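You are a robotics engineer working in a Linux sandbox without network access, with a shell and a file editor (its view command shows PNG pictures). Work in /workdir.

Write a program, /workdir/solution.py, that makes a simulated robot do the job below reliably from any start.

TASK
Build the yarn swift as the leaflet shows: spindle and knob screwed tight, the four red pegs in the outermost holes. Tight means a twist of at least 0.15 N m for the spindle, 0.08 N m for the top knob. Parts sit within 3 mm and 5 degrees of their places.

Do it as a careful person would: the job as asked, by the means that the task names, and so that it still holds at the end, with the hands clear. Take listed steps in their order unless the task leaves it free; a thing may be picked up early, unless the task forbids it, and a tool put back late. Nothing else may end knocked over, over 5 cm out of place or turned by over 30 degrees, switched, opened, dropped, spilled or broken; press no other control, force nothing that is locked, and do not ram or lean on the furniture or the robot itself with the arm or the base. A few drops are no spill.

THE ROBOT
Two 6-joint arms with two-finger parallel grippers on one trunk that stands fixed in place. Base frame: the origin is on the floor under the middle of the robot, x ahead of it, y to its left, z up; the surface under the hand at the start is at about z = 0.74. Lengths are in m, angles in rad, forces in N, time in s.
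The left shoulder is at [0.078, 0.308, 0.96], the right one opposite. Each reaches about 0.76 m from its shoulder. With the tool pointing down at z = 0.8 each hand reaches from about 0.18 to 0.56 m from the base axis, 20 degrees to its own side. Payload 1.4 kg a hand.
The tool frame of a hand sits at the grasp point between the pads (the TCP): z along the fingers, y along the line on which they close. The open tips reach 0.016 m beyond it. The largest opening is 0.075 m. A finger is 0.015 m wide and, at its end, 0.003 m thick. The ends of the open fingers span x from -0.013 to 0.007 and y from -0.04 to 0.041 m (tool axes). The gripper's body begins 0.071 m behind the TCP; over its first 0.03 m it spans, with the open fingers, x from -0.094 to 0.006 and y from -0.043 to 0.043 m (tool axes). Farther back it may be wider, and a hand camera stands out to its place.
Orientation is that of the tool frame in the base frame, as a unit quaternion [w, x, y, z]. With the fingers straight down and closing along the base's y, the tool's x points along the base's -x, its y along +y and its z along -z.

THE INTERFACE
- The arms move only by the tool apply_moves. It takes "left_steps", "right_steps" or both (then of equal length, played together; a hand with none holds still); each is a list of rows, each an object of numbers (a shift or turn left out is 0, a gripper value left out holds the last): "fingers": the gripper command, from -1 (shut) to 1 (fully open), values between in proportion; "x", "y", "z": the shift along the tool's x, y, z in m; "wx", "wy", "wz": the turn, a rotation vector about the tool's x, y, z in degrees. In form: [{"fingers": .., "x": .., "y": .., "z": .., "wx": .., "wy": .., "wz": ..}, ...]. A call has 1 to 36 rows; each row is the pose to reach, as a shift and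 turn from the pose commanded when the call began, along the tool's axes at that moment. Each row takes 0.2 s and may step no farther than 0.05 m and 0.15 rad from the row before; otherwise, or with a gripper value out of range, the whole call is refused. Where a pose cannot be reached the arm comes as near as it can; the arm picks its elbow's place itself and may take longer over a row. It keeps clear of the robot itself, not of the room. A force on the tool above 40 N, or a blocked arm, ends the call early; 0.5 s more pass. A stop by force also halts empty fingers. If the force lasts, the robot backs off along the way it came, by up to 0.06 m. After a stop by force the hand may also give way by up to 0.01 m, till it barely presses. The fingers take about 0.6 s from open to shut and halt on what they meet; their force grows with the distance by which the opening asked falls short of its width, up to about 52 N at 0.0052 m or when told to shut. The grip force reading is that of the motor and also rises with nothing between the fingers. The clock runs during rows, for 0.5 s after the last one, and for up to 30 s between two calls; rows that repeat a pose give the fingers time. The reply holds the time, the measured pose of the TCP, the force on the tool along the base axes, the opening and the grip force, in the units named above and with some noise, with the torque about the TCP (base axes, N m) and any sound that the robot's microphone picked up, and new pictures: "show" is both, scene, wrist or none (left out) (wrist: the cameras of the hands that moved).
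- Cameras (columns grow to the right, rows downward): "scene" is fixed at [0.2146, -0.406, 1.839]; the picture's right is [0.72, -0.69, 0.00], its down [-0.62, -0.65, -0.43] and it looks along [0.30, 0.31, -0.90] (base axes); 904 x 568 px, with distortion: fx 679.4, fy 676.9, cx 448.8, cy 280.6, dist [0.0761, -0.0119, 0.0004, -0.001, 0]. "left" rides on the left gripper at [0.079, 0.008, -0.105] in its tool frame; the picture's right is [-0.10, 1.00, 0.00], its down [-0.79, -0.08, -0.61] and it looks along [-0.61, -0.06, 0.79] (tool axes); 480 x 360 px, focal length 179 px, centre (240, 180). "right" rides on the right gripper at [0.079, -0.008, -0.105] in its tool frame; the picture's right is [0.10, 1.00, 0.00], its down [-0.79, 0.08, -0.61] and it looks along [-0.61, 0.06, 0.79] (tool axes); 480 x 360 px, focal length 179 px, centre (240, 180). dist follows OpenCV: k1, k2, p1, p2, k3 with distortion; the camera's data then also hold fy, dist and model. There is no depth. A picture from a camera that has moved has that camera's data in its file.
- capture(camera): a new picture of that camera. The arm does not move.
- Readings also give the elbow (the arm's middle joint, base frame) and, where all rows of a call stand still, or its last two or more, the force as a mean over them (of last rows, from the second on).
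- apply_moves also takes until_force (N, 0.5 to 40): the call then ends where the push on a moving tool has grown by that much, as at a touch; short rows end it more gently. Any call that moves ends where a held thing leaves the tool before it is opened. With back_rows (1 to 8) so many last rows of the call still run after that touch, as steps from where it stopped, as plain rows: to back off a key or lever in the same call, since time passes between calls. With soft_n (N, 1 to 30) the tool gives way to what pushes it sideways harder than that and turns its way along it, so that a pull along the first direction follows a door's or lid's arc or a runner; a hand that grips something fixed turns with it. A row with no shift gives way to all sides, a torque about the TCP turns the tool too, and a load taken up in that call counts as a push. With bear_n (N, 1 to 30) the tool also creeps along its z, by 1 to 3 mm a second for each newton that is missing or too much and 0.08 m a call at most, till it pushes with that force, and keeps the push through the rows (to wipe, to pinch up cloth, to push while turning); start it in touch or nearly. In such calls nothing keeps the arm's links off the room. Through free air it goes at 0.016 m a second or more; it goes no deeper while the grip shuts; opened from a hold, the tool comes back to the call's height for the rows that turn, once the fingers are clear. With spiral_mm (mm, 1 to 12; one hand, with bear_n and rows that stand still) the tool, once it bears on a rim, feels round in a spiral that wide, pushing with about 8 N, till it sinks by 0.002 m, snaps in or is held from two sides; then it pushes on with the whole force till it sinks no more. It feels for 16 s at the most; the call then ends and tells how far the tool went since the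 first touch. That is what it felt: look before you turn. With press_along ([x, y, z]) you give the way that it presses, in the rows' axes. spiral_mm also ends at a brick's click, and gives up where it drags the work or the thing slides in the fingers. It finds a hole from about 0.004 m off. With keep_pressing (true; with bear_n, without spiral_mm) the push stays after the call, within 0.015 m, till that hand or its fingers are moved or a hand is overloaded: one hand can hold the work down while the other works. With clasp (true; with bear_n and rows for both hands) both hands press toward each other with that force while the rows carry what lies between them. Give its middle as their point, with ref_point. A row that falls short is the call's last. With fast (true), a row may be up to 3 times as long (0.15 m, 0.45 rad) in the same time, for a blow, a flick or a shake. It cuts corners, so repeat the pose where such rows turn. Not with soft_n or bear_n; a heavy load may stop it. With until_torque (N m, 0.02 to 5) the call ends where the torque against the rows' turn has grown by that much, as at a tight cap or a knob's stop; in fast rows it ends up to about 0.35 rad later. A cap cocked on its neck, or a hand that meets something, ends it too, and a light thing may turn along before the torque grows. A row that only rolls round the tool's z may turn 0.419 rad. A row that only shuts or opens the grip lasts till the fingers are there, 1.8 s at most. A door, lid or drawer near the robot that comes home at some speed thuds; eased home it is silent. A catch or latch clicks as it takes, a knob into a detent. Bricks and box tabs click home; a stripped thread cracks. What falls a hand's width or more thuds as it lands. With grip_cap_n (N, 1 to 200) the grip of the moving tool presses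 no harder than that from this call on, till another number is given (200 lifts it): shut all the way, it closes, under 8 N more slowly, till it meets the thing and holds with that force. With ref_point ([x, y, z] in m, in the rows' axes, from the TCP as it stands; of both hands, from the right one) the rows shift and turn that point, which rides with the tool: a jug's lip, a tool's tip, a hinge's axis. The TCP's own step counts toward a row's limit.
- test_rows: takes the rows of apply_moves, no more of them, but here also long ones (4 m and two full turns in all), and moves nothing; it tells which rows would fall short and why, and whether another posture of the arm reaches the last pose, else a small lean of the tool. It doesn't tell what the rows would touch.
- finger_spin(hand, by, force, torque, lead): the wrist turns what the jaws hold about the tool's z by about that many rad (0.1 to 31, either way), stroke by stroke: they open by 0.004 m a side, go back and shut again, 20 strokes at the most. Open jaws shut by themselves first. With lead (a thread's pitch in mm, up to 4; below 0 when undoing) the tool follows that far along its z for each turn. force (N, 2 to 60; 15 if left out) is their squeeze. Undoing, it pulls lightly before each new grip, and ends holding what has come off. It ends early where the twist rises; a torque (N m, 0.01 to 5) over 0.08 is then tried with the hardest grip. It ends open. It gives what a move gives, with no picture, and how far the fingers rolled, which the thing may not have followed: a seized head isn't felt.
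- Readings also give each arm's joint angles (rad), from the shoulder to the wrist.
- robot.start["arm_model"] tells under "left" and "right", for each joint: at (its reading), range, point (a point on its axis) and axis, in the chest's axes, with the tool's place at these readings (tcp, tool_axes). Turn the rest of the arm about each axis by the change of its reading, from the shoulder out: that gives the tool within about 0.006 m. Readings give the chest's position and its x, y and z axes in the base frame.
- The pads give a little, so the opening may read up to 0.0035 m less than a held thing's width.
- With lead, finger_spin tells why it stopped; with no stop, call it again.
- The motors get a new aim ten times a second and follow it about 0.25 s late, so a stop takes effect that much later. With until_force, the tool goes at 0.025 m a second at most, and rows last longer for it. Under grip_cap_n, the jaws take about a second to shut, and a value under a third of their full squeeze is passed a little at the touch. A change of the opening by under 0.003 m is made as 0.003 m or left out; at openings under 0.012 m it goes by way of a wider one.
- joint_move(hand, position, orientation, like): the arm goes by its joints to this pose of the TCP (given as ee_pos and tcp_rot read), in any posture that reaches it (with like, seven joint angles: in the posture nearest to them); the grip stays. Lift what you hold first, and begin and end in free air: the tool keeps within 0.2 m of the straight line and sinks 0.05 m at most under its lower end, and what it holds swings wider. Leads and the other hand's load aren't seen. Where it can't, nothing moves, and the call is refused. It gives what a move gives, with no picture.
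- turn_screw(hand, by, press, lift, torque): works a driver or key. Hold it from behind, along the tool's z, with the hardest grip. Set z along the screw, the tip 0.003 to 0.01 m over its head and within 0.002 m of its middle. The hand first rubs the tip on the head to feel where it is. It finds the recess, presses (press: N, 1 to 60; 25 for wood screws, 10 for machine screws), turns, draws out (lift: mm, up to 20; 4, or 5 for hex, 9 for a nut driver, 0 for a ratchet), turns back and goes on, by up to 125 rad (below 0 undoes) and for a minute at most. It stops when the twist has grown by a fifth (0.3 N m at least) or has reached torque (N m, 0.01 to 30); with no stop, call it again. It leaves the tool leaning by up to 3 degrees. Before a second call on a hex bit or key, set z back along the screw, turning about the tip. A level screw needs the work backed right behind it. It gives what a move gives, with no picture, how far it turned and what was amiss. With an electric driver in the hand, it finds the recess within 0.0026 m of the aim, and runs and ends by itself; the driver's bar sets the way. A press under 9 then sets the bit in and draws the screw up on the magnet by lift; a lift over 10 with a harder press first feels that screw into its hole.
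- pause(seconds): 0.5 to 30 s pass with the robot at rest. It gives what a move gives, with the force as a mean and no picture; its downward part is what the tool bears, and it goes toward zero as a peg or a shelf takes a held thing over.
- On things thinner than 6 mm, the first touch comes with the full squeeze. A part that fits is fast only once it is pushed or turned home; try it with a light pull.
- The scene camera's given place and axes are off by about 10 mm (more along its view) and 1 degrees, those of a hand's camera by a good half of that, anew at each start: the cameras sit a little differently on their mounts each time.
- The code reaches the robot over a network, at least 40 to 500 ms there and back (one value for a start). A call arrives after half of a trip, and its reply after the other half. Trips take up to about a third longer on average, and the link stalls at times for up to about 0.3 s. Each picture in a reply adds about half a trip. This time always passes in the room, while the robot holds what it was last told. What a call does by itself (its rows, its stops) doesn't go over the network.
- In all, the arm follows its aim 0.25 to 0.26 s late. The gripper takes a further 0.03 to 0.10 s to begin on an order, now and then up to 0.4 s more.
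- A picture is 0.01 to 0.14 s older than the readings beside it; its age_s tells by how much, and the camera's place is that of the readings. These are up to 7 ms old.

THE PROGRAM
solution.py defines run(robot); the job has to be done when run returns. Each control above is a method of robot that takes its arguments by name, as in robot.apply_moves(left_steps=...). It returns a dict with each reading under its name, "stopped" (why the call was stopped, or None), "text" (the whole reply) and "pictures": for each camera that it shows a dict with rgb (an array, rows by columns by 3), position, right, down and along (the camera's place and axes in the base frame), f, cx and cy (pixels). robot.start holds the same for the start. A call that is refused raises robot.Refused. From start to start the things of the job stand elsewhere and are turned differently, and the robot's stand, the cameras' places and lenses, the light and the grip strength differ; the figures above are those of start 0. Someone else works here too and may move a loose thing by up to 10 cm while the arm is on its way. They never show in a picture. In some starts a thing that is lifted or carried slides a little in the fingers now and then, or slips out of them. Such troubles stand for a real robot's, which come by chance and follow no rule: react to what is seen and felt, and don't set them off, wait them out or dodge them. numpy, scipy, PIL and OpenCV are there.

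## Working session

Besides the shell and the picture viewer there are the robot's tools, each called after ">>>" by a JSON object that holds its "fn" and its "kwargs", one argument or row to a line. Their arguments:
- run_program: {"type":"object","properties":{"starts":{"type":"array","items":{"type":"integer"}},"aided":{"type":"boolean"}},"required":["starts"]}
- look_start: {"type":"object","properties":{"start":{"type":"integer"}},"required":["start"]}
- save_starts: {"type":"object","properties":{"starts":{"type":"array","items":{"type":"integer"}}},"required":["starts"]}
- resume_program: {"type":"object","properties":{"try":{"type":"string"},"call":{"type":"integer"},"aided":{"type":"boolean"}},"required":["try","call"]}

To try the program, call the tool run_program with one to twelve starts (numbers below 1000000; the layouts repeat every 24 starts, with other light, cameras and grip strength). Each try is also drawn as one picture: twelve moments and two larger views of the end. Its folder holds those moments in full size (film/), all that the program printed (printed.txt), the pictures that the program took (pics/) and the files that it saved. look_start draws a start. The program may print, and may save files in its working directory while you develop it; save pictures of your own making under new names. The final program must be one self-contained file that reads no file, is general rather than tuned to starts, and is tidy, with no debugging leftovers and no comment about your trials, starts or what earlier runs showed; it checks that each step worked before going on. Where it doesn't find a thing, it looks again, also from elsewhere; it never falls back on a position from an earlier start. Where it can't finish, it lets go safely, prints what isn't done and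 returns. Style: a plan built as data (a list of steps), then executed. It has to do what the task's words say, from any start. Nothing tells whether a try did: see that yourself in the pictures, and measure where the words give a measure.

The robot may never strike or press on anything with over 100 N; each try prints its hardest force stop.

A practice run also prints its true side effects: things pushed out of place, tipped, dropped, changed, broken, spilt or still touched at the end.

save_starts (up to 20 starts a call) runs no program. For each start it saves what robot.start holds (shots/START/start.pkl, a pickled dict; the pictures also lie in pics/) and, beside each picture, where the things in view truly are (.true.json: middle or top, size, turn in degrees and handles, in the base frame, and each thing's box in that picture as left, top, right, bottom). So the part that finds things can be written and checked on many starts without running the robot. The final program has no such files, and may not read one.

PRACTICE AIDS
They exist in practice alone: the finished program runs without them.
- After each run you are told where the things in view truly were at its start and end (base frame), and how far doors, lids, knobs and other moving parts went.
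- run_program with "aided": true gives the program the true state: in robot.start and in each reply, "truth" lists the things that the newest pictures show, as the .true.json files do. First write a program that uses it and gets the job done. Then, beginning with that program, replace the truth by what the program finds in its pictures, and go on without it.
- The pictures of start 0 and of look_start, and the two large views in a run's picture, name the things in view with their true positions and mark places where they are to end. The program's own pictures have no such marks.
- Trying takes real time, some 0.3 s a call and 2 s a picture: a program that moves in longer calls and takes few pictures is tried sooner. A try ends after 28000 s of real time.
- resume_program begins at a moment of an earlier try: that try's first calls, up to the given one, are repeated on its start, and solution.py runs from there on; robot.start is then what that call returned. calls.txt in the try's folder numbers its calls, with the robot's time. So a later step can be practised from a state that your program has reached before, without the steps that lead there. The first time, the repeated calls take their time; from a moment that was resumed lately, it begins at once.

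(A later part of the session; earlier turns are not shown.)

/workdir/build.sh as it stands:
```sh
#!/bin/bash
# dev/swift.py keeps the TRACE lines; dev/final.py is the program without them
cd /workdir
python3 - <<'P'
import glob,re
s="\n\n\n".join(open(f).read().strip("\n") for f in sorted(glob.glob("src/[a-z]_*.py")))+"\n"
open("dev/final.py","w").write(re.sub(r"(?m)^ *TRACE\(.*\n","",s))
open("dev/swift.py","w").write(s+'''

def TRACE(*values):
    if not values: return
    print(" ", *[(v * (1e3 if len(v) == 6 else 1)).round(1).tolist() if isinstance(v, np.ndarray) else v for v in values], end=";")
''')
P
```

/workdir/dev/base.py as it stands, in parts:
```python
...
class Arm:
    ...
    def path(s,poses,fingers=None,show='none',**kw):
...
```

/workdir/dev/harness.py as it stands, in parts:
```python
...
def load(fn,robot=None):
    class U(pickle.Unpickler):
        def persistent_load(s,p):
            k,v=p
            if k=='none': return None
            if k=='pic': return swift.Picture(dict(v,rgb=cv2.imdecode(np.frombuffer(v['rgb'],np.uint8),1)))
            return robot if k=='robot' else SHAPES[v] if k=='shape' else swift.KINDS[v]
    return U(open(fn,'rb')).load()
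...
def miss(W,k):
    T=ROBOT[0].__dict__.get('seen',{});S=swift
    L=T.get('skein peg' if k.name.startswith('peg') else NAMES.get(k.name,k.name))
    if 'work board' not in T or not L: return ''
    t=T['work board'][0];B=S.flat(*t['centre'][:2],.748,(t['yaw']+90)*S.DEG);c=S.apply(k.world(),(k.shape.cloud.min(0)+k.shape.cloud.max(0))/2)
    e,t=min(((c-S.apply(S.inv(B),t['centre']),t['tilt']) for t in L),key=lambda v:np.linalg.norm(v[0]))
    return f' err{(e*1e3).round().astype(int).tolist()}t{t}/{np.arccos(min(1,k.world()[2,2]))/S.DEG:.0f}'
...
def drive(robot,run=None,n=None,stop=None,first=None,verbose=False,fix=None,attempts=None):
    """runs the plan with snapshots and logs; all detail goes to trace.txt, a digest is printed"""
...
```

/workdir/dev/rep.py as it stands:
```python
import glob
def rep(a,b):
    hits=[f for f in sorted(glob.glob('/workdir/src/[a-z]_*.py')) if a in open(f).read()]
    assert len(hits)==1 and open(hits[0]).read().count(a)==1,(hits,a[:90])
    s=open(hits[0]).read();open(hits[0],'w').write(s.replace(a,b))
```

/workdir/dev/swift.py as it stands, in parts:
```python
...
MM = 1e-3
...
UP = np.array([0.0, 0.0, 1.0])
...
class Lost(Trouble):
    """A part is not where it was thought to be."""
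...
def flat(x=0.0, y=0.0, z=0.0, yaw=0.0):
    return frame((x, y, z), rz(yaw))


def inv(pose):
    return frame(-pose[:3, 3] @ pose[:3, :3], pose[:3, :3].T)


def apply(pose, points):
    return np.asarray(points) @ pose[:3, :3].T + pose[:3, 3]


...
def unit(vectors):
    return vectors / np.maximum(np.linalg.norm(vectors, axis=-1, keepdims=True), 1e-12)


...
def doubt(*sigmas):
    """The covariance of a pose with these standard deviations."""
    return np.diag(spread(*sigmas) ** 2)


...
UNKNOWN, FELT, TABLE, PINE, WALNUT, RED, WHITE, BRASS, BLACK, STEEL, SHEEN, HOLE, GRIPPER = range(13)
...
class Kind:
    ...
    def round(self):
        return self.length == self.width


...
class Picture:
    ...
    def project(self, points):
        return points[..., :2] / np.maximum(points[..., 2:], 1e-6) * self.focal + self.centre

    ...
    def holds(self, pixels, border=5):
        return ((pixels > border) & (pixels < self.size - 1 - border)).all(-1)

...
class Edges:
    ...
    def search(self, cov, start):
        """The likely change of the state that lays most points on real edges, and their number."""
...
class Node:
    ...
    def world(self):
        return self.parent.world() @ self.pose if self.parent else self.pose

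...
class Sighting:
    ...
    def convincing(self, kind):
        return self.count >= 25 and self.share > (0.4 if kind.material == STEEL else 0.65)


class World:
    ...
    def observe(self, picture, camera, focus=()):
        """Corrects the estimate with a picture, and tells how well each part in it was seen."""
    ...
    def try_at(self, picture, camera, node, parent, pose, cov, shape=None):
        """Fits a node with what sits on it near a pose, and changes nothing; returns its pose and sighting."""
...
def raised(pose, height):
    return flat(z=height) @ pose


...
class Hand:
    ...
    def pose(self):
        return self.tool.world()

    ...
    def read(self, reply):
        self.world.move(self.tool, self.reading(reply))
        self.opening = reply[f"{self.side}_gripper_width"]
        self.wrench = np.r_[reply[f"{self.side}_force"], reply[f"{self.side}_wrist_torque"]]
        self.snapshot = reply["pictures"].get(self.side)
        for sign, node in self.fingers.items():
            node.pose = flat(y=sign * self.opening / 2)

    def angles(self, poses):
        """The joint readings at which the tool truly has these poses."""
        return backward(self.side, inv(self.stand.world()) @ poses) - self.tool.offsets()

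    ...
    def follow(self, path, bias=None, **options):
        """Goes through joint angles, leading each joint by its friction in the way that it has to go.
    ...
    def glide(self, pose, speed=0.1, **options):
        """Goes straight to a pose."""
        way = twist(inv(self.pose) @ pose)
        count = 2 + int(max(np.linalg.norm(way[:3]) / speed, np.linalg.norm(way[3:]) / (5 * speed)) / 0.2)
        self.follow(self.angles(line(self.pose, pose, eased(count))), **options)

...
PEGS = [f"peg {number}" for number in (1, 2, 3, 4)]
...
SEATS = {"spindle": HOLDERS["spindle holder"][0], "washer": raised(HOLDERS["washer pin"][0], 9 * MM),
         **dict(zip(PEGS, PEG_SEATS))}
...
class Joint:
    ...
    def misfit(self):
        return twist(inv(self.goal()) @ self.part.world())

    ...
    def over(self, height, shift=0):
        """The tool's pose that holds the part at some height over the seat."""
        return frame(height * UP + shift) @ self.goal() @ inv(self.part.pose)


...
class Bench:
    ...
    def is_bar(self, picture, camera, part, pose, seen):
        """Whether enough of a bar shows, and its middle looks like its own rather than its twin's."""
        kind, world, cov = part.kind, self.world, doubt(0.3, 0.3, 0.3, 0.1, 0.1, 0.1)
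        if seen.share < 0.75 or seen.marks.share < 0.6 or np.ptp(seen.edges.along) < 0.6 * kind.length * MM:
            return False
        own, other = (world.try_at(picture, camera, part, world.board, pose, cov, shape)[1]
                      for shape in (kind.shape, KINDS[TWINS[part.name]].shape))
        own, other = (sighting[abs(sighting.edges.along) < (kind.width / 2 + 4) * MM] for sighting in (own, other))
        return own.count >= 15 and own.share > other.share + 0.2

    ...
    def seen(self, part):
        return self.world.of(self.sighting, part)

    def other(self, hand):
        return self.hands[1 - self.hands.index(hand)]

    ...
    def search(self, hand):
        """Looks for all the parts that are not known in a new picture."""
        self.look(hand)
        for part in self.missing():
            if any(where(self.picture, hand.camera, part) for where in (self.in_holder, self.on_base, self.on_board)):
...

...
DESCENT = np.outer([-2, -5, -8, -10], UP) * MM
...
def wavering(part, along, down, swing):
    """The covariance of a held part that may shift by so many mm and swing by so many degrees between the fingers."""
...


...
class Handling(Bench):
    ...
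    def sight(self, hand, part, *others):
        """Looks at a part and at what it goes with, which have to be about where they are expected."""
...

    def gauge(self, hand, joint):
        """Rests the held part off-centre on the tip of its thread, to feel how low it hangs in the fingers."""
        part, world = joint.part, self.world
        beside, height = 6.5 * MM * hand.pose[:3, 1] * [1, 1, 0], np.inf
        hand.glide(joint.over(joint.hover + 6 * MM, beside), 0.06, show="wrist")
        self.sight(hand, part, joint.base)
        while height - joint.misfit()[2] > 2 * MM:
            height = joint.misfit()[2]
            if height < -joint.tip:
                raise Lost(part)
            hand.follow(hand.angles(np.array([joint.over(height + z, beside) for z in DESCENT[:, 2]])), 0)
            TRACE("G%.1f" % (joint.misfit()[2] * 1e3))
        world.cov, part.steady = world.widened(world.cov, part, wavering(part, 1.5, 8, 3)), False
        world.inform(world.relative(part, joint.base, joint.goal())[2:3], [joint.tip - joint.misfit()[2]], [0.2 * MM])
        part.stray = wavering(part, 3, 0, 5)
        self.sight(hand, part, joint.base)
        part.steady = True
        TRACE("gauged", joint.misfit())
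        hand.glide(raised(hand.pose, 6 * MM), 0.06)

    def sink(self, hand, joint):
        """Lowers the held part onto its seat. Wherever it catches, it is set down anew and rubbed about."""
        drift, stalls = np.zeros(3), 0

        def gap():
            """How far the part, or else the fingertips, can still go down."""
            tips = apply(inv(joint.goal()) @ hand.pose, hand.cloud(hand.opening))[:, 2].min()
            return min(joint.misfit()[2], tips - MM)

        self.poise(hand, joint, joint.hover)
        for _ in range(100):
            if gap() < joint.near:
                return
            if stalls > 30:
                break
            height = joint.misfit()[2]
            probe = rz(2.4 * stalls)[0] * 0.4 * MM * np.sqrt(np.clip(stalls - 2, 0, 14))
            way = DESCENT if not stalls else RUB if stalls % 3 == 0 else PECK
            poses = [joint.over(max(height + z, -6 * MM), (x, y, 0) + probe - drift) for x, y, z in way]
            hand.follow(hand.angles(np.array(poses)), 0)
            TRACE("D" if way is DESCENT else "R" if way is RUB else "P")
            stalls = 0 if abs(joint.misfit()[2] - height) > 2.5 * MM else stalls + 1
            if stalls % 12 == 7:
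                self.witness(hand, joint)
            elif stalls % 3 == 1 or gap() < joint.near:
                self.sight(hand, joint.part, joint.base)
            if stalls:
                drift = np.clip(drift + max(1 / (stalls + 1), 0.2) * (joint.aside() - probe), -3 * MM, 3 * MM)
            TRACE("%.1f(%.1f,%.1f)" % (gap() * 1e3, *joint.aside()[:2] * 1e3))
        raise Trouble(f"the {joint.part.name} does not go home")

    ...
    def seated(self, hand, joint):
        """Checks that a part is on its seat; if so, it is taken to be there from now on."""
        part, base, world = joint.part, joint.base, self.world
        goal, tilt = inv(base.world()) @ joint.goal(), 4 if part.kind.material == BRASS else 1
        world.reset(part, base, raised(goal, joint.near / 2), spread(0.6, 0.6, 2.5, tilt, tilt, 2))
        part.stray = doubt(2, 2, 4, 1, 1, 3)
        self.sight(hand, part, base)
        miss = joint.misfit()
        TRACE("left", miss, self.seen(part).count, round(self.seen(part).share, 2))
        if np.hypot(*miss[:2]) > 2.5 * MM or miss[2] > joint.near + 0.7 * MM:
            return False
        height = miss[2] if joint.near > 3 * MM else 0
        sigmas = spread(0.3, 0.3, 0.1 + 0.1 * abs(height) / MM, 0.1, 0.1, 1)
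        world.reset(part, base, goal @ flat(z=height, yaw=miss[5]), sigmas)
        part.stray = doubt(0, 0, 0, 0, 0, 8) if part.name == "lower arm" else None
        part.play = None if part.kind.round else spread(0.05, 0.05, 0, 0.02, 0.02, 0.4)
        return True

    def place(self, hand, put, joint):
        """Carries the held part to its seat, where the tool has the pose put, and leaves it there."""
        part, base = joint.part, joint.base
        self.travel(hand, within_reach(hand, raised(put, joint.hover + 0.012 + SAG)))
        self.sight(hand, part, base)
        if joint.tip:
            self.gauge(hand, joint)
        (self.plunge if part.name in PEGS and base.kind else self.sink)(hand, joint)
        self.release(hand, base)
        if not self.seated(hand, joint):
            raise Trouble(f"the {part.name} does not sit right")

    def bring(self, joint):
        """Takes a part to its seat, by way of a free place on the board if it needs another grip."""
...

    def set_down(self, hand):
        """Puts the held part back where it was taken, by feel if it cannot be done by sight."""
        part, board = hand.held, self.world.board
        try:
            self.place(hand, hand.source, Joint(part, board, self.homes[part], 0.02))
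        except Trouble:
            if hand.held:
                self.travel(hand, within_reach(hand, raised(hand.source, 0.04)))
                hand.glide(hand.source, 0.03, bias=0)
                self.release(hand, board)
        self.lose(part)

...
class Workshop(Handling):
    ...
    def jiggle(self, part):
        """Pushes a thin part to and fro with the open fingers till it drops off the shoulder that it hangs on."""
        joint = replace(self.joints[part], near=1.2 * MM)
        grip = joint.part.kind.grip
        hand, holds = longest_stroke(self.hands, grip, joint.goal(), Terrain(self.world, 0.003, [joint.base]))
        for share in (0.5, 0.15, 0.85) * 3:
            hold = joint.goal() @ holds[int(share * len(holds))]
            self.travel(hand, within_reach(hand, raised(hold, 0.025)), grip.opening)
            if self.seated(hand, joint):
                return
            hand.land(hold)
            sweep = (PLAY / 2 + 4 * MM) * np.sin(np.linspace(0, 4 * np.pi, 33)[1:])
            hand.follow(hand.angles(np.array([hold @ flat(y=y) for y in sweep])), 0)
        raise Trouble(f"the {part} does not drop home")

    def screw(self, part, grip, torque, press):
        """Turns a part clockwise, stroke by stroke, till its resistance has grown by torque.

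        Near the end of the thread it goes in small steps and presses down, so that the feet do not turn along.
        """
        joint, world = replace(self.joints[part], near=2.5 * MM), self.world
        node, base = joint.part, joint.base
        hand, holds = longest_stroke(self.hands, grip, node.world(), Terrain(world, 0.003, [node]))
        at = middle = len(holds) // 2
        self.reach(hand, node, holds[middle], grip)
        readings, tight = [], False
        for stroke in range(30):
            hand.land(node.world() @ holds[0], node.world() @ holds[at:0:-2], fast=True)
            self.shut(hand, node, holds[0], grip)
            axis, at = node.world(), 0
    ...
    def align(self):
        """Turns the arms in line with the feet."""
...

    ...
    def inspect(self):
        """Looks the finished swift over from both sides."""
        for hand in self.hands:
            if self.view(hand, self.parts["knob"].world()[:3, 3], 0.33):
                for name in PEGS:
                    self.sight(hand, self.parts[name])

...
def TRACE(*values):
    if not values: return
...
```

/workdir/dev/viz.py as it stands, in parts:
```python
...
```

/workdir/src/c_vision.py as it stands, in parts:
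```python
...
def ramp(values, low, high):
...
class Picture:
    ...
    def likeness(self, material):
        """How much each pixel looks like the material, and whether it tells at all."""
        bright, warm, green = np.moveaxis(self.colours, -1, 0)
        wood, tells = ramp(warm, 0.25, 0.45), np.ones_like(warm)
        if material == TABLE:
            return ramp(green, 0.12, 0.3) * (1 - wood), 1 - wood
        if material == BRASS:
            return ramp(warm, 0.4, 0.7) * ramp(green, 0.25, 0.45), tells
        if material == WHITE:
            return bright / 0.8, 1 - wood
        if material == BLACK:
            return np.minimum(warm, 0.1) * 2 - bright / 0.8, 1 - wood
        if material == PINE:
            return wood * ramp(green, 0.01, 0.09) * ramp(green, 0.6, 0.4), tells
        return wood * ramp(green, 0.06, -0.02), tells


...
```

View /workdir/tmp/w.png

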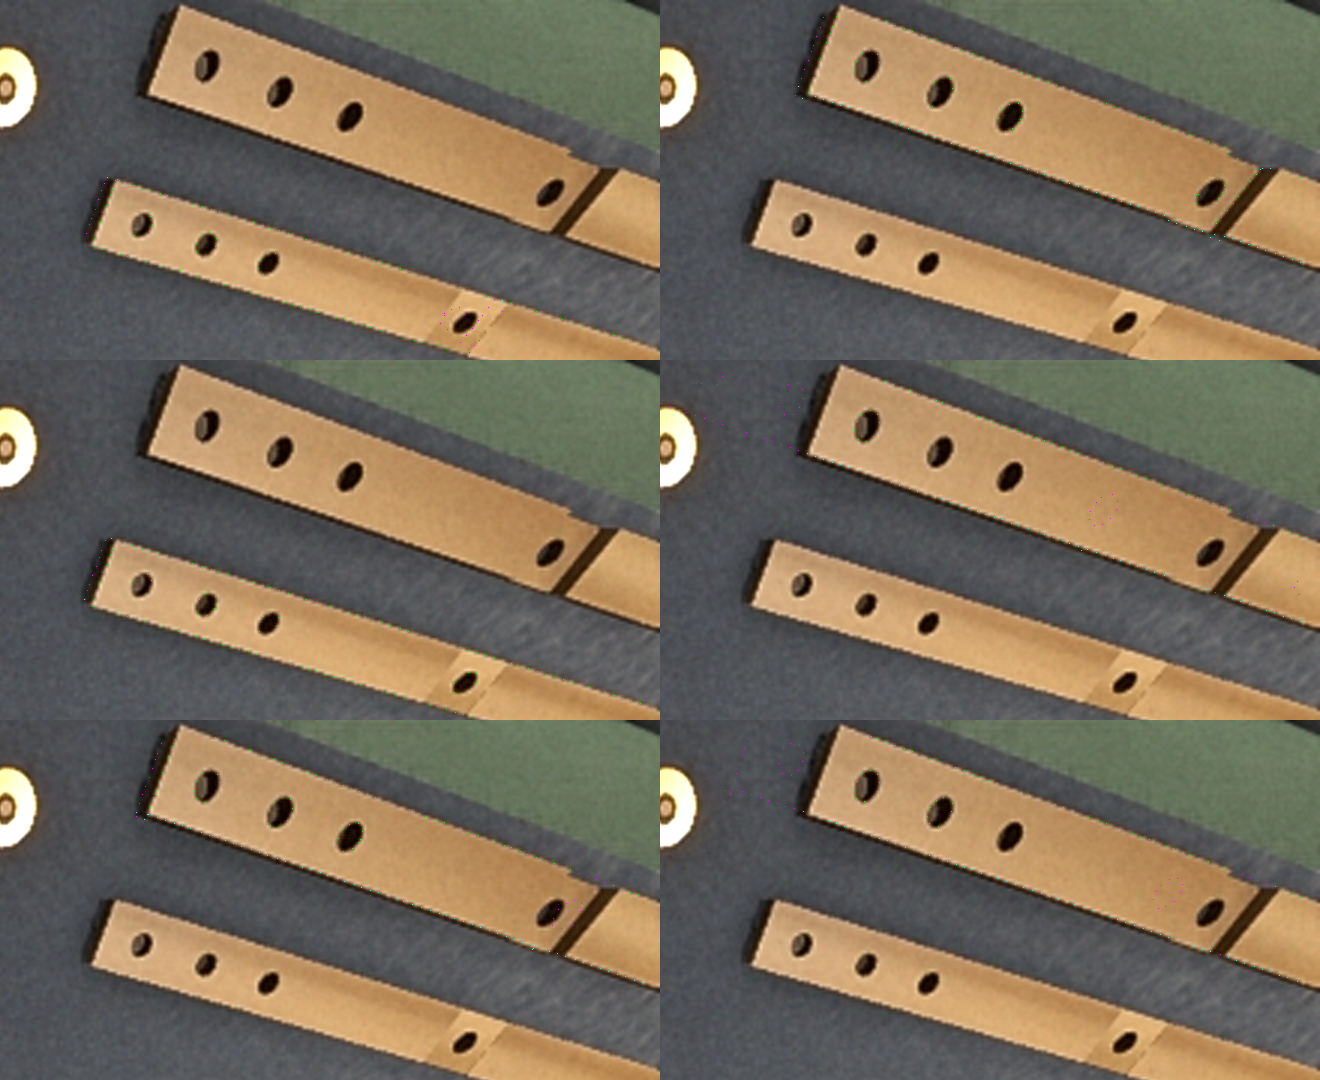

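```bash
cd /workdir; export OMP_NUM_THREADS=1 OPENBLAS_NUM_THREADS=1; cat > tmp/e.py <<'E'
import sys; sys.path.insert(0,'dev')
from rep import rep
rep("own.share > other.share + 0.2","own.share > max(other.share + 0.2, 0.7)")
s=open('src/g_skills.py').read()
a=s.index("    def gauge(");b=s.index("    def sink(")
s=s[:a]+'''    def gauge(self, hand, joint):
        """Rests the held part off-centre on the tip of its thread; returns the height that it has there.

        If that is not as expected, the part hangs lower or higher in the fingers than the pictures have told.
        """
        part = joint.part
        beside, height = 6.5 * MM * hand.pose[:3, 1] * [1, 1, 0], np.inf
        hand.glide(joint.over(joint.hover + 6 * MM, beside), 0.06)
        while height - joint.misfit()[2] > 2 * MM:
            height = joint.misfit()[2]
            if height < -joint.tip:
                raise Lost(part)
            hand.follow(hand.angles(np.array([joint.over(height + z, beside) for z in DESCENT[:, 2]])), 0)
            TRACE("G%.1f" % (joint.misfit()[2] * 1e3))
        part.stray = wavering(part, 2, 0, 4)
        if abs(joint.misfit()[2] - joint.tip) > 2.5 * MM:
            part.pose = part.pose @ flat(z=joint.tip - joint.misfit()[2])
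            TRACE("REGAUGED")
        self.sight(hand, part, joint.base)
        height = joint.misfit()[2]
        TRACE("gauged", joint.misfit())
        hand.glide(raised(hand.pose, 6 * MM), 0.06)
        return height

'''+s[b:]
open('src/g_skills.py','w').write(s)
rep('''        if joint.tip:
            self.gauge(hand, joint)
''','')
rep('''        drift, stalls = np.zeros(3), 0

''','''        drift, stalls = np.zeros(3), 0
        near = self.gauge(hand, joint) - 2.7 * MM if joint.tip else joint.near
        ahead = unit(np.cross(hand.pose[:3, 1], UP)) * bool(joint.tip)

''')
rep('''            if gap() < joint.near:
                return
            if stalls > 30:
                break
''','''            if stalls > 30 or joint.tip and gap() < near - 5.5 * MM:
                break
            if gap() < near:
                return
''')
rep('''            way = DESCENT if not stalls''','''            probe += 1.5 * (probe @ ahead) * ahead
            way = DESCENT if not stalls''')
rep("elif stalls % 3 == 1 or gap() < joint.near:","elif stalls % 3 == 1 or gap() < near:")
rep('''        if np.hypot(*miss[:2]) > 2.5 * MM or miss[2] > joint.near + 0.7 * MM:
            return False
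''','''        if np.hypot(*miss[:2]) > 2.5 * MM or miss[2] > joint.near + 0.7 * MM:
            return False
        if part.kind.material == STEEL and not self.seen(part).convincing(part.kind):
            return False
''')
rep("self.share > (0.4 if kind.material == STEEL else 0.65)","self.share > (0.48 if kind.material == STEEL else 0.65)")
E
python3 tmp/e.py; ./build.sh; timeout 560 python3 -u dev/findtest.py 050_start11 050_start12[123] 048 | tail -2
cat > dev/holder.py <<'E'
"""shares of the spindle in its holder: before it is taken (true) and after (false)"""
import sys,glob,re; sys.path.insert(0,'/workdir/dev')
from harness import *
from swift import *
import swift
swift.TRACE=lambda *a:None
for d in sorted(sum((glob.glob(f'/workdir/runs/{r}*') for r in sys.argv[1:]),[])):
    t=open(d+'/trace.txt').read();m=re.search(r'== 1 .*?@(\d+)',t);m3=re.search(r'== 3 .*?@(\d+)',t)
    if not m3: continue
    T,F=[],[]
    fs=sorted(glob.glob(d+'/obs/*.pkl'))
    for f in [f for f in fs if int(f[-8:-4])<=int(m[1])]+[f for f in fs if int(f[-8:-4])>int(m3[1])][::5]:
        W,pic,cam,focus=load(f);k=next(k for k in W.nodes if k.name=='spindle')
        if not pic.holds(pic.project(apply(inv(cam.world()),SEATS['spindle'][:3,3]))): continue
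        W.observe(pic,cam,focus)
        _,s=W.try_at(pic,cam,k,W.board,SEATS['spindle'],doubt(1.5,1.5,.5,.3,.3,0))
        if s.count>=25: (T if int(f[-8:-4])<=int(m[1]) else F).append(round(float(s.share),2))
    print(d[-12:],T,sorted(F)[::-1][:5],len(F))
E

```

```text
048_start101 [6, 2, 2, 2, 4]; 048_start109 [6, 2, 1, 2, 2]; 048_start110 [4, 2, 3, 3, 2]; /048_start14 [4, 2, 3, 3, 2]; /048_start19 [3, 1, 3, 3, 2]; /048_start22 [6, 2, 2, 3, 3]; 050_start112 [4, 2, 2, 2, 2]; 050_start113 [5, 2, 2, 2, 4]; 050_start114 [6, 2, 1, 3, 2]; 050_start115 [4, 1, 3, 3, 3]; 050_start116 [6, 2, 1, 4, 4]; 050_start117 [4, 2, 3, 3, 2]; 050_start118 [5, 2, 2, 2, 2]; 050_start119 [6, 2, 2, 3, 2]; 050_start121 [6, 1, 3, 4, 4]; 050_start122 [5, 2, 2, 2, 3]; 050_start123 [6, 2, 1, 2, 4]; 
[(('collar', 'WRONG 048_start101 0009 477'), 1), (('collar', 'WRONG 050_start114 0009 500'), 1), (('collar', 'miss'), 53), (('collar', 'ok'), 47), (('cross foot', 'miss'), 71), (('cross foot', 'ok'), 31), (('lower arm', 'miss'), 66), (('lower arm', 'ok'), 36), (('studded foot', 'miss'), 16), (('studded foot', 'ok'), 86), (('upper arm', 'miss'), 56), (('upper arm', 'ok'), 46)]
```

```bash
cd /workdir; export OMP_NUM_THREADS=1 OPENBLAS_NUM_THREADS=1; timeout 500 python3 -u dev/holder.py 050 048
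```

```text
048_start101 [0.57, 0.62, 0.64, 0.68] [0.39, 0.38, 0.38, 0.36, 0.33] 15
048_start109 [0.62, 0.6, 0.59, 0.72] [0.34, 0.33, 0.32, 0.32, 0.28] 16
048_start110 [0.74, 0.6, 0.68, 0.64, 0.66] [0.5, 0.45, 0.37, 0.35, 0.3] 13
/048_start14 [0.49, 0.61, 0.77, 0.65, 0.63] [0.4, 0.17, 0.16] 3
/048_start19 [0.61, 0.57, 0.51, 0.58, 0.57] [0.46, 0.46, 0.38, 0.34, 0.32] 15
/048_start22 [0.48, 0.78, 0.64, 0.62, 0.69] [0.46, 0.42, 0.32, 0.32, 0.29] 17
050_start112 [0.65, 0.61, 0.6, 0.68] [0.47, 0.45, 0.41, 0.33, 0.32] 16
050_start113 [0.36, 0.62, 0.66, 0.7] [0.38, 0.36, 0.27, 0.27, 0.24] 17
050_start114 [0.4, 0.68] [0.45, 0.41, 0.4, 0.38, 0.29] 16
050_start115 [0.7, 0.69, 0.6, 0.59, 0.68] [0.49, 0.47, 0.38, 0.37, 0.34] 12
050_start116 [0.56, 0.75, 0.59] [0.49, 0.43, 0.43, 0.4, 0.34] 16
050_start117 [0.74, 0.66, 0.73, 0.78] [0.1] 1
050_start118 [0.39, 0.62, 0.65, 0.68, 0.45, 0.61] [0.42, 0.41, 0.37, 0.28, 0.26] 18
050_start119 [0.57, 0.68, 0.68] [0.4, 0.39, 0.37, 0.26, 0.26] 16
050_start121 [0.6, 0.63, 0.81, 0.74] [0.56, 0.44, 0.39, 0.36, 0.35] 20
050_start122 [0.61, 0.63, 0.59, 0.76] [0.56, 0.43, 0.38, 0.37, 0.31] 17
050_start123 [0.57, 0.58, 0.75, 0.62] [0.48, 0.44, 0.39, 0.37, 0.31] 14
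```

```bash
cd /workdir; cat > tmp/e.py <<'E'
import sys; sys.path.insert(0,'dev')
from rep import rep
rep("self.share > (0.48 if kind","self.share > (0.55 if kind")
rep("return wood * ramp(green, 0.06, -0.02), tells","return wood * ramp(green, 0.06, -0.02) * ramp(green, -0.4, -0.25), tells")
rep('''    def set_down(self, hand):
''','''    def restore(self, part):
        """Brings a part back to its seat if it has been found off it; tells whether it had to."""
        joint = self.joints[part]
        if joint.part.parent is joint.base:
            return False
        self.bring(joint)
        return True

    def set_down(self, hand):
''')
rep('''        joint = replace(self.joints[part], near=1.2 * MM)
''','''        self.restore(part)
        joint = replace(self.joints[part], near=1.2 * MM)
''')
rep('''        joint, world = replace(self.joints[part], near=2.5 * MM), self.world
''','''        if self.restore(part):
            self.turned[part] = 0
        joint, world = replace(self.joints[part], near=2.5 * MM), self.world
''')
rep('''        """Looks the finished swift over from both sides."""
''','''        """Looks the finished swift over from both sides."""
        if any([self.restore(name) for name in PEGS]):
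            self.align()
''')
E
python3 tmp/e.py; ./build.sh; python3 dev/lint.py; cat > solution.py <<'E'
import sys; sys.path.insert(0,'/workdir/dev')
from harness import *
def run(robot): drive(robot,verbose=True,attempts=3,stop=3)
E
```

```text
2092 lines
```

>>> {"fn": "run_program", "kwargs": {
  "starts": [117,116,120,118,119,115,113,22],
  "aided": true
}}

```text
start 117: the program ran to its end; ended at 237 s after 86 calls; force stops 0; side effects: none; picture: runs/051_start117/film.png
truly, at the start (base frame, m): studded foot middle [0.537, 0.166, 0.763], turned -92.0 degrees; cross foot middle [0.517, -0.169, 0.758], turned -2.0 degrees; wooden collar middle [0.621, 0.019, 0.768], turned -23.0 degrees; bearing ring middle [0.419, -0.268, 0.744], turned 15.0 degrees; lower arm middle [0.33, 0.172, 0.757], turned -92.0 degrees; upper arm middle [0.39, 0.17, 0.757], turned -92.0 degrees; brass washer middle [0.349, -0.098, 0.758], turned -92.0 degrees; skein peg middle [0.622, 0.488, 0.796], turned -92.0 degrees; skein peg middle [0.552, 0.491, 0.796], turned -92.0 degrees; skein peg middle [0.62, 0.434, 0.796], turned -92.0 degrees; skein peg middle [0.55, 0.436, 0.796], turned -92.0 degrees; spindle middle [0.618, 0.354, 0.788], turned -92.0 degrees; top knob middle [0.494, -0.088, 0.757], turned -92.0 degrees; tea towel middle [0.452, 0.651, 0.76], its own corners [[0.495, 0.638, 0.741], [0.531, 0.758, 0.742], [0.454, 0.738, 0.742], [0.337, 0.594, 0.741]], 24% lying open; work board middle [0.482, 0.168, 0.752], turned -92.0 degrees
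truly, at the end (base frame, m): studded foot middle [0.536, 0.164, 0.763], turned -91.0 degrees; cross foot middle [0.537, 0.164, 0.758], turned 179.0 degrees; wooden collar middle [0.621, 0.019, 0.768], turned -23.0 degrees; bearing ring middle [0.419, -0.268, 0.744], turned 15.0 degrees; lower arm middle [0.33, 0.172, 0.757], turned -92.0 degrees; upper arm middle [0.39, 0.17, 0.757], turned -92.0 degrees; brass washer middle [0.349, -0.098, 0.758], turned -92.0 degrees; skein peg middle [0.622, 0.488, 0.796], turned -92.0 degrees; skein peg middle [0.552, 0.491, 0.796], turned -92.0 degrees; skein peg middle [0.62, 0.433, 0.796], turned -92.0 degrees; skein peg middle [0.55, 0.436, 0.796], turned -92.0 degrees; spindle middle [0.536, 0.164, 0.814], turned -122.0 degrees; top knob middle [0.494, -0.088, 0.757], turned -92.0 degrees; work board middle [0.482, 0.168, 0.752], turned -92.0 degrees; swift leaflet middle [0.789, -0.183, 0.873], turned -91.0 degrees
!! 1 @25 the cross foot does not sit right in fit>bring>place [([463, 82, 758], 89.0, 0)]
0@10/37s 1@68/214s 2@86/251s

start 116: the program ran to its end; ended at 127 s after 51 calls; force stops 0; side effects: none; picture: runs/051_start116/film.png
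truly, at the start (base frame, m): studded foot middle [0.491, -0.036, 0.763], turned -91.0 degrees; cross foot middle [0.473, -0.37, 0.758], turned -1.0 degrees; wooden collar middle [0.577, -0.219, 0.768], turned -84.0 degrees; bearing ring middle [0.477, -0.464, 0.744], turned 49.0 degrees; lower arm middle [0.285, -0.03, 0.757], turned -91.0 degrees; upper arm middle [0.345, -0.032, 0.757], turned -91.0 degrees; brass washer middle [0.305, -0.301, 0.758], turned -91.0 degrees; skein peg middle [0.575, 0.287, 0.796], turned -91.0 degrees; skein peg middle [0.505, 0.289, 0.796], turned -91.0 degrees; skein peg middle [0.573, 0.232, 0.796], turned -91.0 degrees; skein peg middle [0.503, 0.234, 0.796], turned -91.0 degrees; spindle middle [0.571, 0.152, 0.788], turned -91.0 degrees; top knob middle [0.45, -0.29, 0.757], turned -91.0 degrees; tea towel middle [0.402, 0.451, 0.76], its own corners [[0.445, 0.438, 0.741], [0.481, 0.558, 0.742], [0.404, 0.538, 0.742], [0.287, 0.394, 0.741]], 24% lying open; work board middle [0.436, -0.034, 0.752], turned -91.0 degrees
truly, at the end (base frame, m): studded foot middle [0.491, -0.035, 0.763], turned -91.0 degrees; cross foot middle [0.492, -0.035, 0.758], turned -1.0 degrees; wooden collar middle [0.577, -0.219, 0.768], turned -84.0 degrees; bearing ring middle [0.477, -0.464, 0.744], turned 49.0 degrees; lower arm middle [0.285, -0.03, 0.757], turned -91.0 degrees; upper arm middle [0.345, -0.032, 0.757], turned -91.0 degrees; brass washer middle [0.305, -0.301, 0.758], turned -91.0 degrees; skein peg middle [0.505, 0.289, 0.796], turned -91.0 degrees; skein peg middle [0.503, 0.234, 0.796], turned -91.0 degrees; spindle middle [0.491, -0.035, 0.814], turned -122.0 degrees; top knob middle [0.45, -0.29, 0.757], turned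 -91.0 degrees; work board middle [0.437, -0.034, 0.752], turned -91.0 degrees; swift leaflet middle [0.741, -0.365, 0.873], turned -89.0 degrees
0@10/37s 1@26/76s 2@51/133s

start 120: the program ran to its end; ended at 159 s after 67 calls; force stops 0; side effects: none; picture: runs/051_start120/film.png
truly, at the start (base frame, m): studded foot middle [0.495, -0.001, 0.763], turned -89.0 degrees; cross foot middle [0.493, -0.336, 0.758], turned 1.0 degrees; wooden collar middle [0.575, -0.199, 0.768], turned -89.0 degrees; bearing ring middle [0.549, -0.259, 0.752], turned 30.0 degrees; lower arm middle [0.288, -0.006, 0.757], turned -89.0 degrees; upper arm middle [0.348, -0.005, 0.757], turned -89.0 degrees; brass washer middle [0.322, -0.276, 0.758], turned -89.0 degrees; skein peg middle [0.562, 0.326, 0.796], turned -89.0 degrees; skein peg middle [0.492, 0.324, 0.796], turned -89.0 degrees; skein peg middle [0.563, 0.271, 0.796], turned -89.0 degrees; skein peg middle [0.493, 0.269, 0.796], turned -89.0 degrees; spindle middle [0.565, 0.191, 0.788], turned -89.0 degrees; top knob middle [0.466, -0.257, 0.757], turned -89.0 degrees; tea towel middle [0.402, 0.501, 0.76], its own corners [[0.445, 0.488, 0.741], [0.481, 0.608, 0.742], [0.404, 0.588, 0.742], [0.287, 0.444, 0.741]], 24% lying open; work board middle [0.44, -0.003, 0.752], turned -89.0 degrees; swift leaflet middle [0.745, -0.34, 0.873], turned -90.0 degrees
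truly, at the end (base frame, m): studded foot middle [0.493, -0.001, 0.763], turned -89.0 degrees; cross foot middle [0.493, 0.0, 0.758], turned 1.0 degrees; wooden collar middle [0.575, -0.199, 0.768], turned -89.0 degrees; bearing ring middle [0.549, -0.259, 0.752], turned 30.0 degrees; lower arm middle [0.288, -0.006, 0.757], turned -89.0 degrees; upper arm middle [0.348, -0.005, 0.757], turned -89.0 degrees; brass washer middle [0.322, -0.276, 0.758], turned -89.0 degrees; skein peg middle [0.562, 0.326, 0.796], turned -89.0 degrees; skein peg middle [0.492, 0.324, 0.796], turned -89.0 degrees; skein peg middle [0.563, 0.271, 0.796], turned -89.0 degrees; skein peg middle [0.493, 0.269, 0.796], turned -89.0 degrees; spindle middle [0.493, -0.001, 0.814], turned -118.0 degrees; top knob middle [0.466, -0.257, 0.757], turned -89.0 degrees; work board middle [0.44, -0.003, 0.752], turned -89.0 degrees; swift leaflet middle [0.745, -0.34, 0.873], turned -90.0 degrees
0@10/42s 1@47/164s 2@67/199s

start 118: the program ran to its end; ended at 152 s after 60 calls; force stops 0; side effects: none; picture: runs/051_start118/film.png
truly, at the start (base frame, m): studded foot middle [0.487, 0.058, 0.763], turned -91.0 degrees; cross foot middle [0.471, -0.277, 0.758], turned -1.0 degrees; wooden collar middle [0.576, -0.129, 0.768], turned -58.0 degrees; bearing ring middle [0.535, -0.366, 0.744], turned -29.0 degrees; lower arm middle [0.28, 0.062, 0.757], turned -91.0 degrees; upper arm middle [0.34, 0.061, 0.757], turned -91.0 degrees; brass washer middle [0.302, -0.209, 0.758], turned -91.0 degrees; skein peg middle [0.568, 0.382, 0.796], turned -91.0 degrees; skein peg middle [0.498, 0.383, 0.796], turned -91.0 degrees; skein peg middle [0.567, 0.327, 0.796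], turned -91.0 degrees; skein peg middle [0.497, 0.328, 0.796], turned -91.0 degrees; spindle middle [0.565, 0.247, 0.788], turned -91.0 degrees; top knob middle [0.447, -0.196, 0.757], turned -91.0 degrees; tea towel middle [0.402, 0.551, 0.76], its own corners [[0.445, 0.538, 0.741], [0.481, 0.658, 0.742], [0.404, 0.638, 0.742], [0.287, 0.494, 0.741]], 24% lying open; work board middle [0.432, 0.059, 0.752], turned -91.0 degrees
truly, at the end (base frame, m): studded foot middle [0.485, 0.06, 0.763], turned -93.0 degrees; cross foot middle [0.485, 0.059, 0.758], turned -2.0 degrees; wooden collar middle [0.576, -0.129, 0.768], turned -58.0 degrees; bearing ring middle [0.535, -0.366, 0.744], turned -29.0 degrees; lower arm middle [0.28, 0.062, 0.757], turned -91.0 degrees; upper arm middle [0.34, 0.061, 0.757], turned -91.0 degrees; brass washer middle [0.302, -0.209, 0.758], turned -91.0 degrees; skein peg middle [0.498, 0.383, 0.796], turned -91.0 degrees; skein peg middle [0.497, 0.328, 0.796], turned -91.0 degrees; spindle middle [0.485, 0.06, 0.814], turned -121.0 degrees; top knob middle [0.447, -0.196, 0.757], turned -91.0 degrees; work board middle [0.432, 0.059, 0.752], turned -91.0 degrees; swift leaflet middle [0.745, -0.29, 0.873], turned -90.0 degrees
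0@15/58s 1@37/121s 2@60/168s

start 119: the program ran to its end; ended at 120 s after 52 calls; force stops 0; side effects: none; picture: runs/051_start119/film.png
truly, at the start (base frame, m): studded foot middle [0.485, 0.05, 0.763], turned -90.0 degrees; cross foot middle [0.451, -0.286, 0.758], turned 3.0 degrees; wooden collar middle [0.585, -0.207, 0.768], turned -170.0 degrees; bearing ring middle [0.502, -0.365, 0.744], turned -145.0 degrees; lower arm middle [0.278, 0.05, 0.757], turned -90.0 degrees; upper arm middle [0.338, 0.05, 0.757], turned -90.0 degrees; brass washer middle [0.305, -0.22, 0.758], turned -90.0 degrees; skein peg middle [0.56, 0.375, 0.796], turned -90.0 degrees; skein peg middle [0.49, 0.375, 0.796], turned -90.0 degrees; skein peg middle [0.56, 0.32, 0.796], turned -90.0 degrees; skein peg middle [0.49, 0.32, 0.796], turned -90.0 degrees; spindle middle [0.56, 0.24, 0.788], turned -90.0 degrees; top knob middle [0.45, -0.205, 0.757], turned -90.0 degrees; tea towel middle [0.402, 0.551, 0.76], its own corners [[0.445, 0.538, 0.741], [0.481, 0.658, 0.742], [0.404, 0.638, 0.742], [0.287, 0.494, 0.741]], 24% lying open; work board middle [0.43, 0.05, 0.752], turned -90.0 degrees; swift leaflet middle [0.74, -0.241, 0.873], turned -87.0 degrees
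truly, at the end (base frame, m): studded foot middle [0.484, 0.05, 0.763], turned -90.0 degrees; cross foot middle [0.485, 0.05, 0.758], turned 0.0 degrees; wooden collar middle [0.585, -0.207, 0.768], turned -169.0 degrees; bearing ring middle [0.502, -0.365, 0.744], turned -145.0 degrees; lower arm middle [0.278, 0.05, 0.757], turned -90.0 degrees; upper arm middle [0.338, 0.05, 0.757], turned -90.0 degrees; brass washer middle [0.305, -0.22, 0.758], turned -90.0 degrees; skein peg middle [0.56, 0.375, 0.796], turned -90.0 degrees; skein peg middle [0.49, 0.375, 0.796], turned -90.0 degrees; skein peg middle [0.56, 0.32, 0.796], turned -90.0 degrees; skein peg middle [0.49, 0.32, 0.796], turned -90.0 degrees; spindle middle [0.484, 0.05, 0.814], turned -110.0 degrees; top knob middle [0.45, -0.205, 0.757], turned -90.0 degrees; work board middle [0.43, 0.05, 0.752], turned -90.0 degrees; swift leaflet middle [0.74, -0.241, 0.873], turned -87.0 degrees
0@10/39s 1@31/98s 2@52/139s

start 115: the program ran to its end; ended at 131 s after 52 calls; force stops 0; side effects: none; picture: runs/051_start115/film.png
truly, at the start (base frame, m): studded foot middle [0.441, 0.157, 0.763], turned -91.0 degrees; cross foot middle [0.428, -0.178, 0.758], turned -1.0 degrees; wooden collar middle [0.514, 0.003, 0.768], turned -105.0 degrees; bearing ring middle [0.51, -0.117, 0.752], turned 178.0 degrees; lower arm middle [0.234, 0.159, 0.757], turned -91.0 degrees; upper arm middle [0.294, 0.158, 0.757], turned -91.0 degrees; brass washer middle [0.258, -0.111, 0.758], turned -91.0 degrees; skein peg middle [0.519, 0.481, 0.796], turned -91.0 degrees; skein peg middle [0.449, 0.482, 0.796], turned -91.0 degrees; skein peg middle [0.518, 0.426, 0.796], turned -91.0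 degrees; skein peg middle [0.448, 0.427, 0.796], turned -91.0 degrees; spindle middle [0.518, 0.346, 0.788], turned -91.0 degrees; top knob middle [0.404, -0.098, 0.757], turned -91.0 degrees; work board middle [0.386, 0.157, 0.752], turned -91.0 degrees
truly, at the end (base frame, m): studded foot middle [0.439, 0.156, 0.763], turned -90.0 degrees; cross foot middle [0.439, 0.156, 0.758], turned 0.0 degrees; wooden collar middle [0.514, 0.003, 0.768], turned -105.0 degrees; bearing ring middle [0.51, -0.117, 0.752], turned 178.0 degrees; lower arm middle [0.234, 0.159, 0.757], turned -91.0 degrees; upper arm middle [0.294, 0.158, 0.757], turned -91.0 degrees; brass washer middle [0.258, -0.111, 0.758], turned -91.0 degrees; skein peg middle [0.519, 0.481, 0.796], turned -91.0 degrees; skein peg middle [0.449, 0.482, 0.796], turned -91.0 degrees; skein peg middle [0.518, 0.426, 0.796], turned -91.0 degrees; skein peg middle [0.448, 0.427, 0.796], turned -91.0 degrees; spindle middle [0.439, 0.156, 0.814], turned -120.0 degrees; top knob middle [0.404, -0.098, 0.757], turned -91.0 degrees; work board middle [0.386, 0.157, 0.752], turned -91.0 degrees; swift leaflet middle [0.696, -0.102, 0.873], turned -89.0 degrees
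0@11/42s 1@29/89s 2@52/138s

start 113: the program ran to its end; ended at 112 s after 48 calls; force stops 0; side effects: none; picture: runs/051_start113/film.png
truly, at the start (base frame, m): studded foot middle [0.502, 0.059, 0.763], turned -90.0 degrees; cross foot middle [0.493, -0.276, 0.758], turned 0.0 degrees; wooden collar middle [0.566, -0.058, 0.768], turned 75.0 degrees; bearing ring middle [0.362, -0.378, 0.744], turned -81.0 degrees; lower arm middle [0.295, 0.059, 0.757], turned -90.0 degrees; upper arm middle [0.355, 0.059, 0.757], turned -90.0 degrees; brass washer middle [0.323, -0.211, 0.758], turned -90.0 degrees; skein peg middle [0.576, 0.384, 0.796], turned -90.0 degrees; skein peg middle [0.506, 0.384, 0.796], turned -90.0 degrees; skein peg middle [0.576, 0.329, 0.796], turned -90.0 degrees; skein peg middle [0.506, 0.329, 0.796], turned -90.0 degrees; spindle middle [0.576, 0.249, 0.788], turned -90.0 degrees; top knob middle [0.467, -0.196, 0.757], turned -90.0 degrees; tea towel middle [0.402, 0.551, 0.76], its own corners [[0.445, 0.538, 0.741], [0.481, 0.658, 0.742], [0.404, 0.638, 0.742], [0.287, 0.494, 0.741]], 24% lying open; work board middle [0.447, 0.059, 0.752], turned -90.0 degrees; swift leaflet middle [0.745, -0.29, 0.873], turned -90.0 degrees
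truly, at the end (base frame, m): studded foot middle [0.502, 0.059, 0.763], turned -90.0 degrees; cross foot middle [0.502, 0.059, 0.758], turned 0.0 degrees; wooden collar middle [0.566, -0.058, 0.768], turned 75.0 degrees; bearing ring middle [0.362, -0.378, 0.744], turned -81.0 degrees; lower arm middle [0.295, 0.059, 0.757], turned -90.0 degrees; upper arm middle [0.355, 0.059, 0.757], turned -90.0 degrees; brass washer middle [0.323, -0.211, 0.758], turned -90.0 degrees; skein peg middle [0.506, 0.384, 0.796], turned -90.0 degrees; skein peg middle [0.576, 0.329, 0.796], turned -90.0 degrees; skein peg middle [0.506, 0.329, 0.796], turned -90.0 degrees; spindle middle [0.502, 0.059, 0.814], turned -120.0 degrees; top knob middle [0.467, -0.196, 0.757], turned -90.0 degrees; work board middle [0.447, 0.059, 0.752], turned -90.0 degrees; swift leaflet middle [0.745, -0.29, 0.873], turned -90.0 degrees
0@11/40s 1@27/79s 2@48/122s

start 22: the program ran to its end; ended at 143 s after 58 calls; force stops 0; side effects: none; picture: runs/051_start22/film.png
truly, at the start (base frame, m): studded foot middle [0.487, 0.058, 0.763], turned -91.0 degrees; cross foot middle [0.471, -0.277, 0.758], turned -1.0 degrees; wooden collar middle [0.576, -0.129, 0.768], turned -58.0 degrees; bearing ring middle [0.535, -0.366, 0.744], turned -29.0 degrees; lower arm middle [0.28, 0.062, 0.757], turned -91.0 degrees; upper arm middle [0.34, 0.061, 0.757], turned -91.0 degrees; brass washer middle [0.302, -0.209, 0.758], turned -91.0 degrees; skein peg middle [0.568, 0.382, 0.796], turned -91.0 degrees; skein peg middle [0.498, 0.383, 0.796], turned -91.0 degrees; skein peg middle [0.567, 0.327, 0.796], turned -91.0 degrees; skein peg middle [0.497, 0.328, 0.796], turned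 -91.0 degrees; spindle middle [0.565, 0.247, 0.788], turned -91.0 degrees; top knob middle [0.447, -0.196, 0.757], turned -91.0 degrees; tea towel middle [0.402, 0.551, 0.76], its own corners [[0.445, 0.538, 0.741], [0.481, 0.658, 0.742], [0.404, 0.638, 0.742], [0.287, 0.494, 0.741]], 24% lying open; work board middle [0.432, 0.059, 0.752], turned -91.0 degrees
truly, at the end (base frame, m): studded foot middle [0.486, 0.056, 0.763], turned -91.0 degrees; cross foot middle [0.486, 0.056, 0.758], turned -1.0 degrees; wooden collar middle [0.576, -0.129, 0.768], turned -58.0 degrees; bearing ring middle [0.535, -0.366, 0.744], turned -29.0 degrees; lower arm middle [0.28, 0.062, 0.757], turned -91.0 degrees; upper arm middle [0.34, 0.061, 0.757], turned -91.0 degrees; brass washer middle [0.302, -0.209, 0.758], turned -91.0 degrees; skein peg middle [0.568, 0.382, 0.796], turned -91.0 degrees; skein peg middle [0.498, 0.383, 0.796], turned -91.0 degrees; skein peg middle [0.567, 0.327, 0.796], turned -91.0 degrees; skein peg middle [0.497, 0.328, 0.796], turned -91.0 degrees; spindle middle [0.486, 0.056, 0.814], turned -122.0 degrees; top knob middle [0.447, -0.196, 0.757], turned -91.0 degrees; work board middle [0.432, 0.059, 0.752], turned -91.0 degrees; swift leaflet middle [0.745, -0.29, 0.873], turned -90.0 degrees
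0@11/41s 1@36/111s 2@58/154s
```

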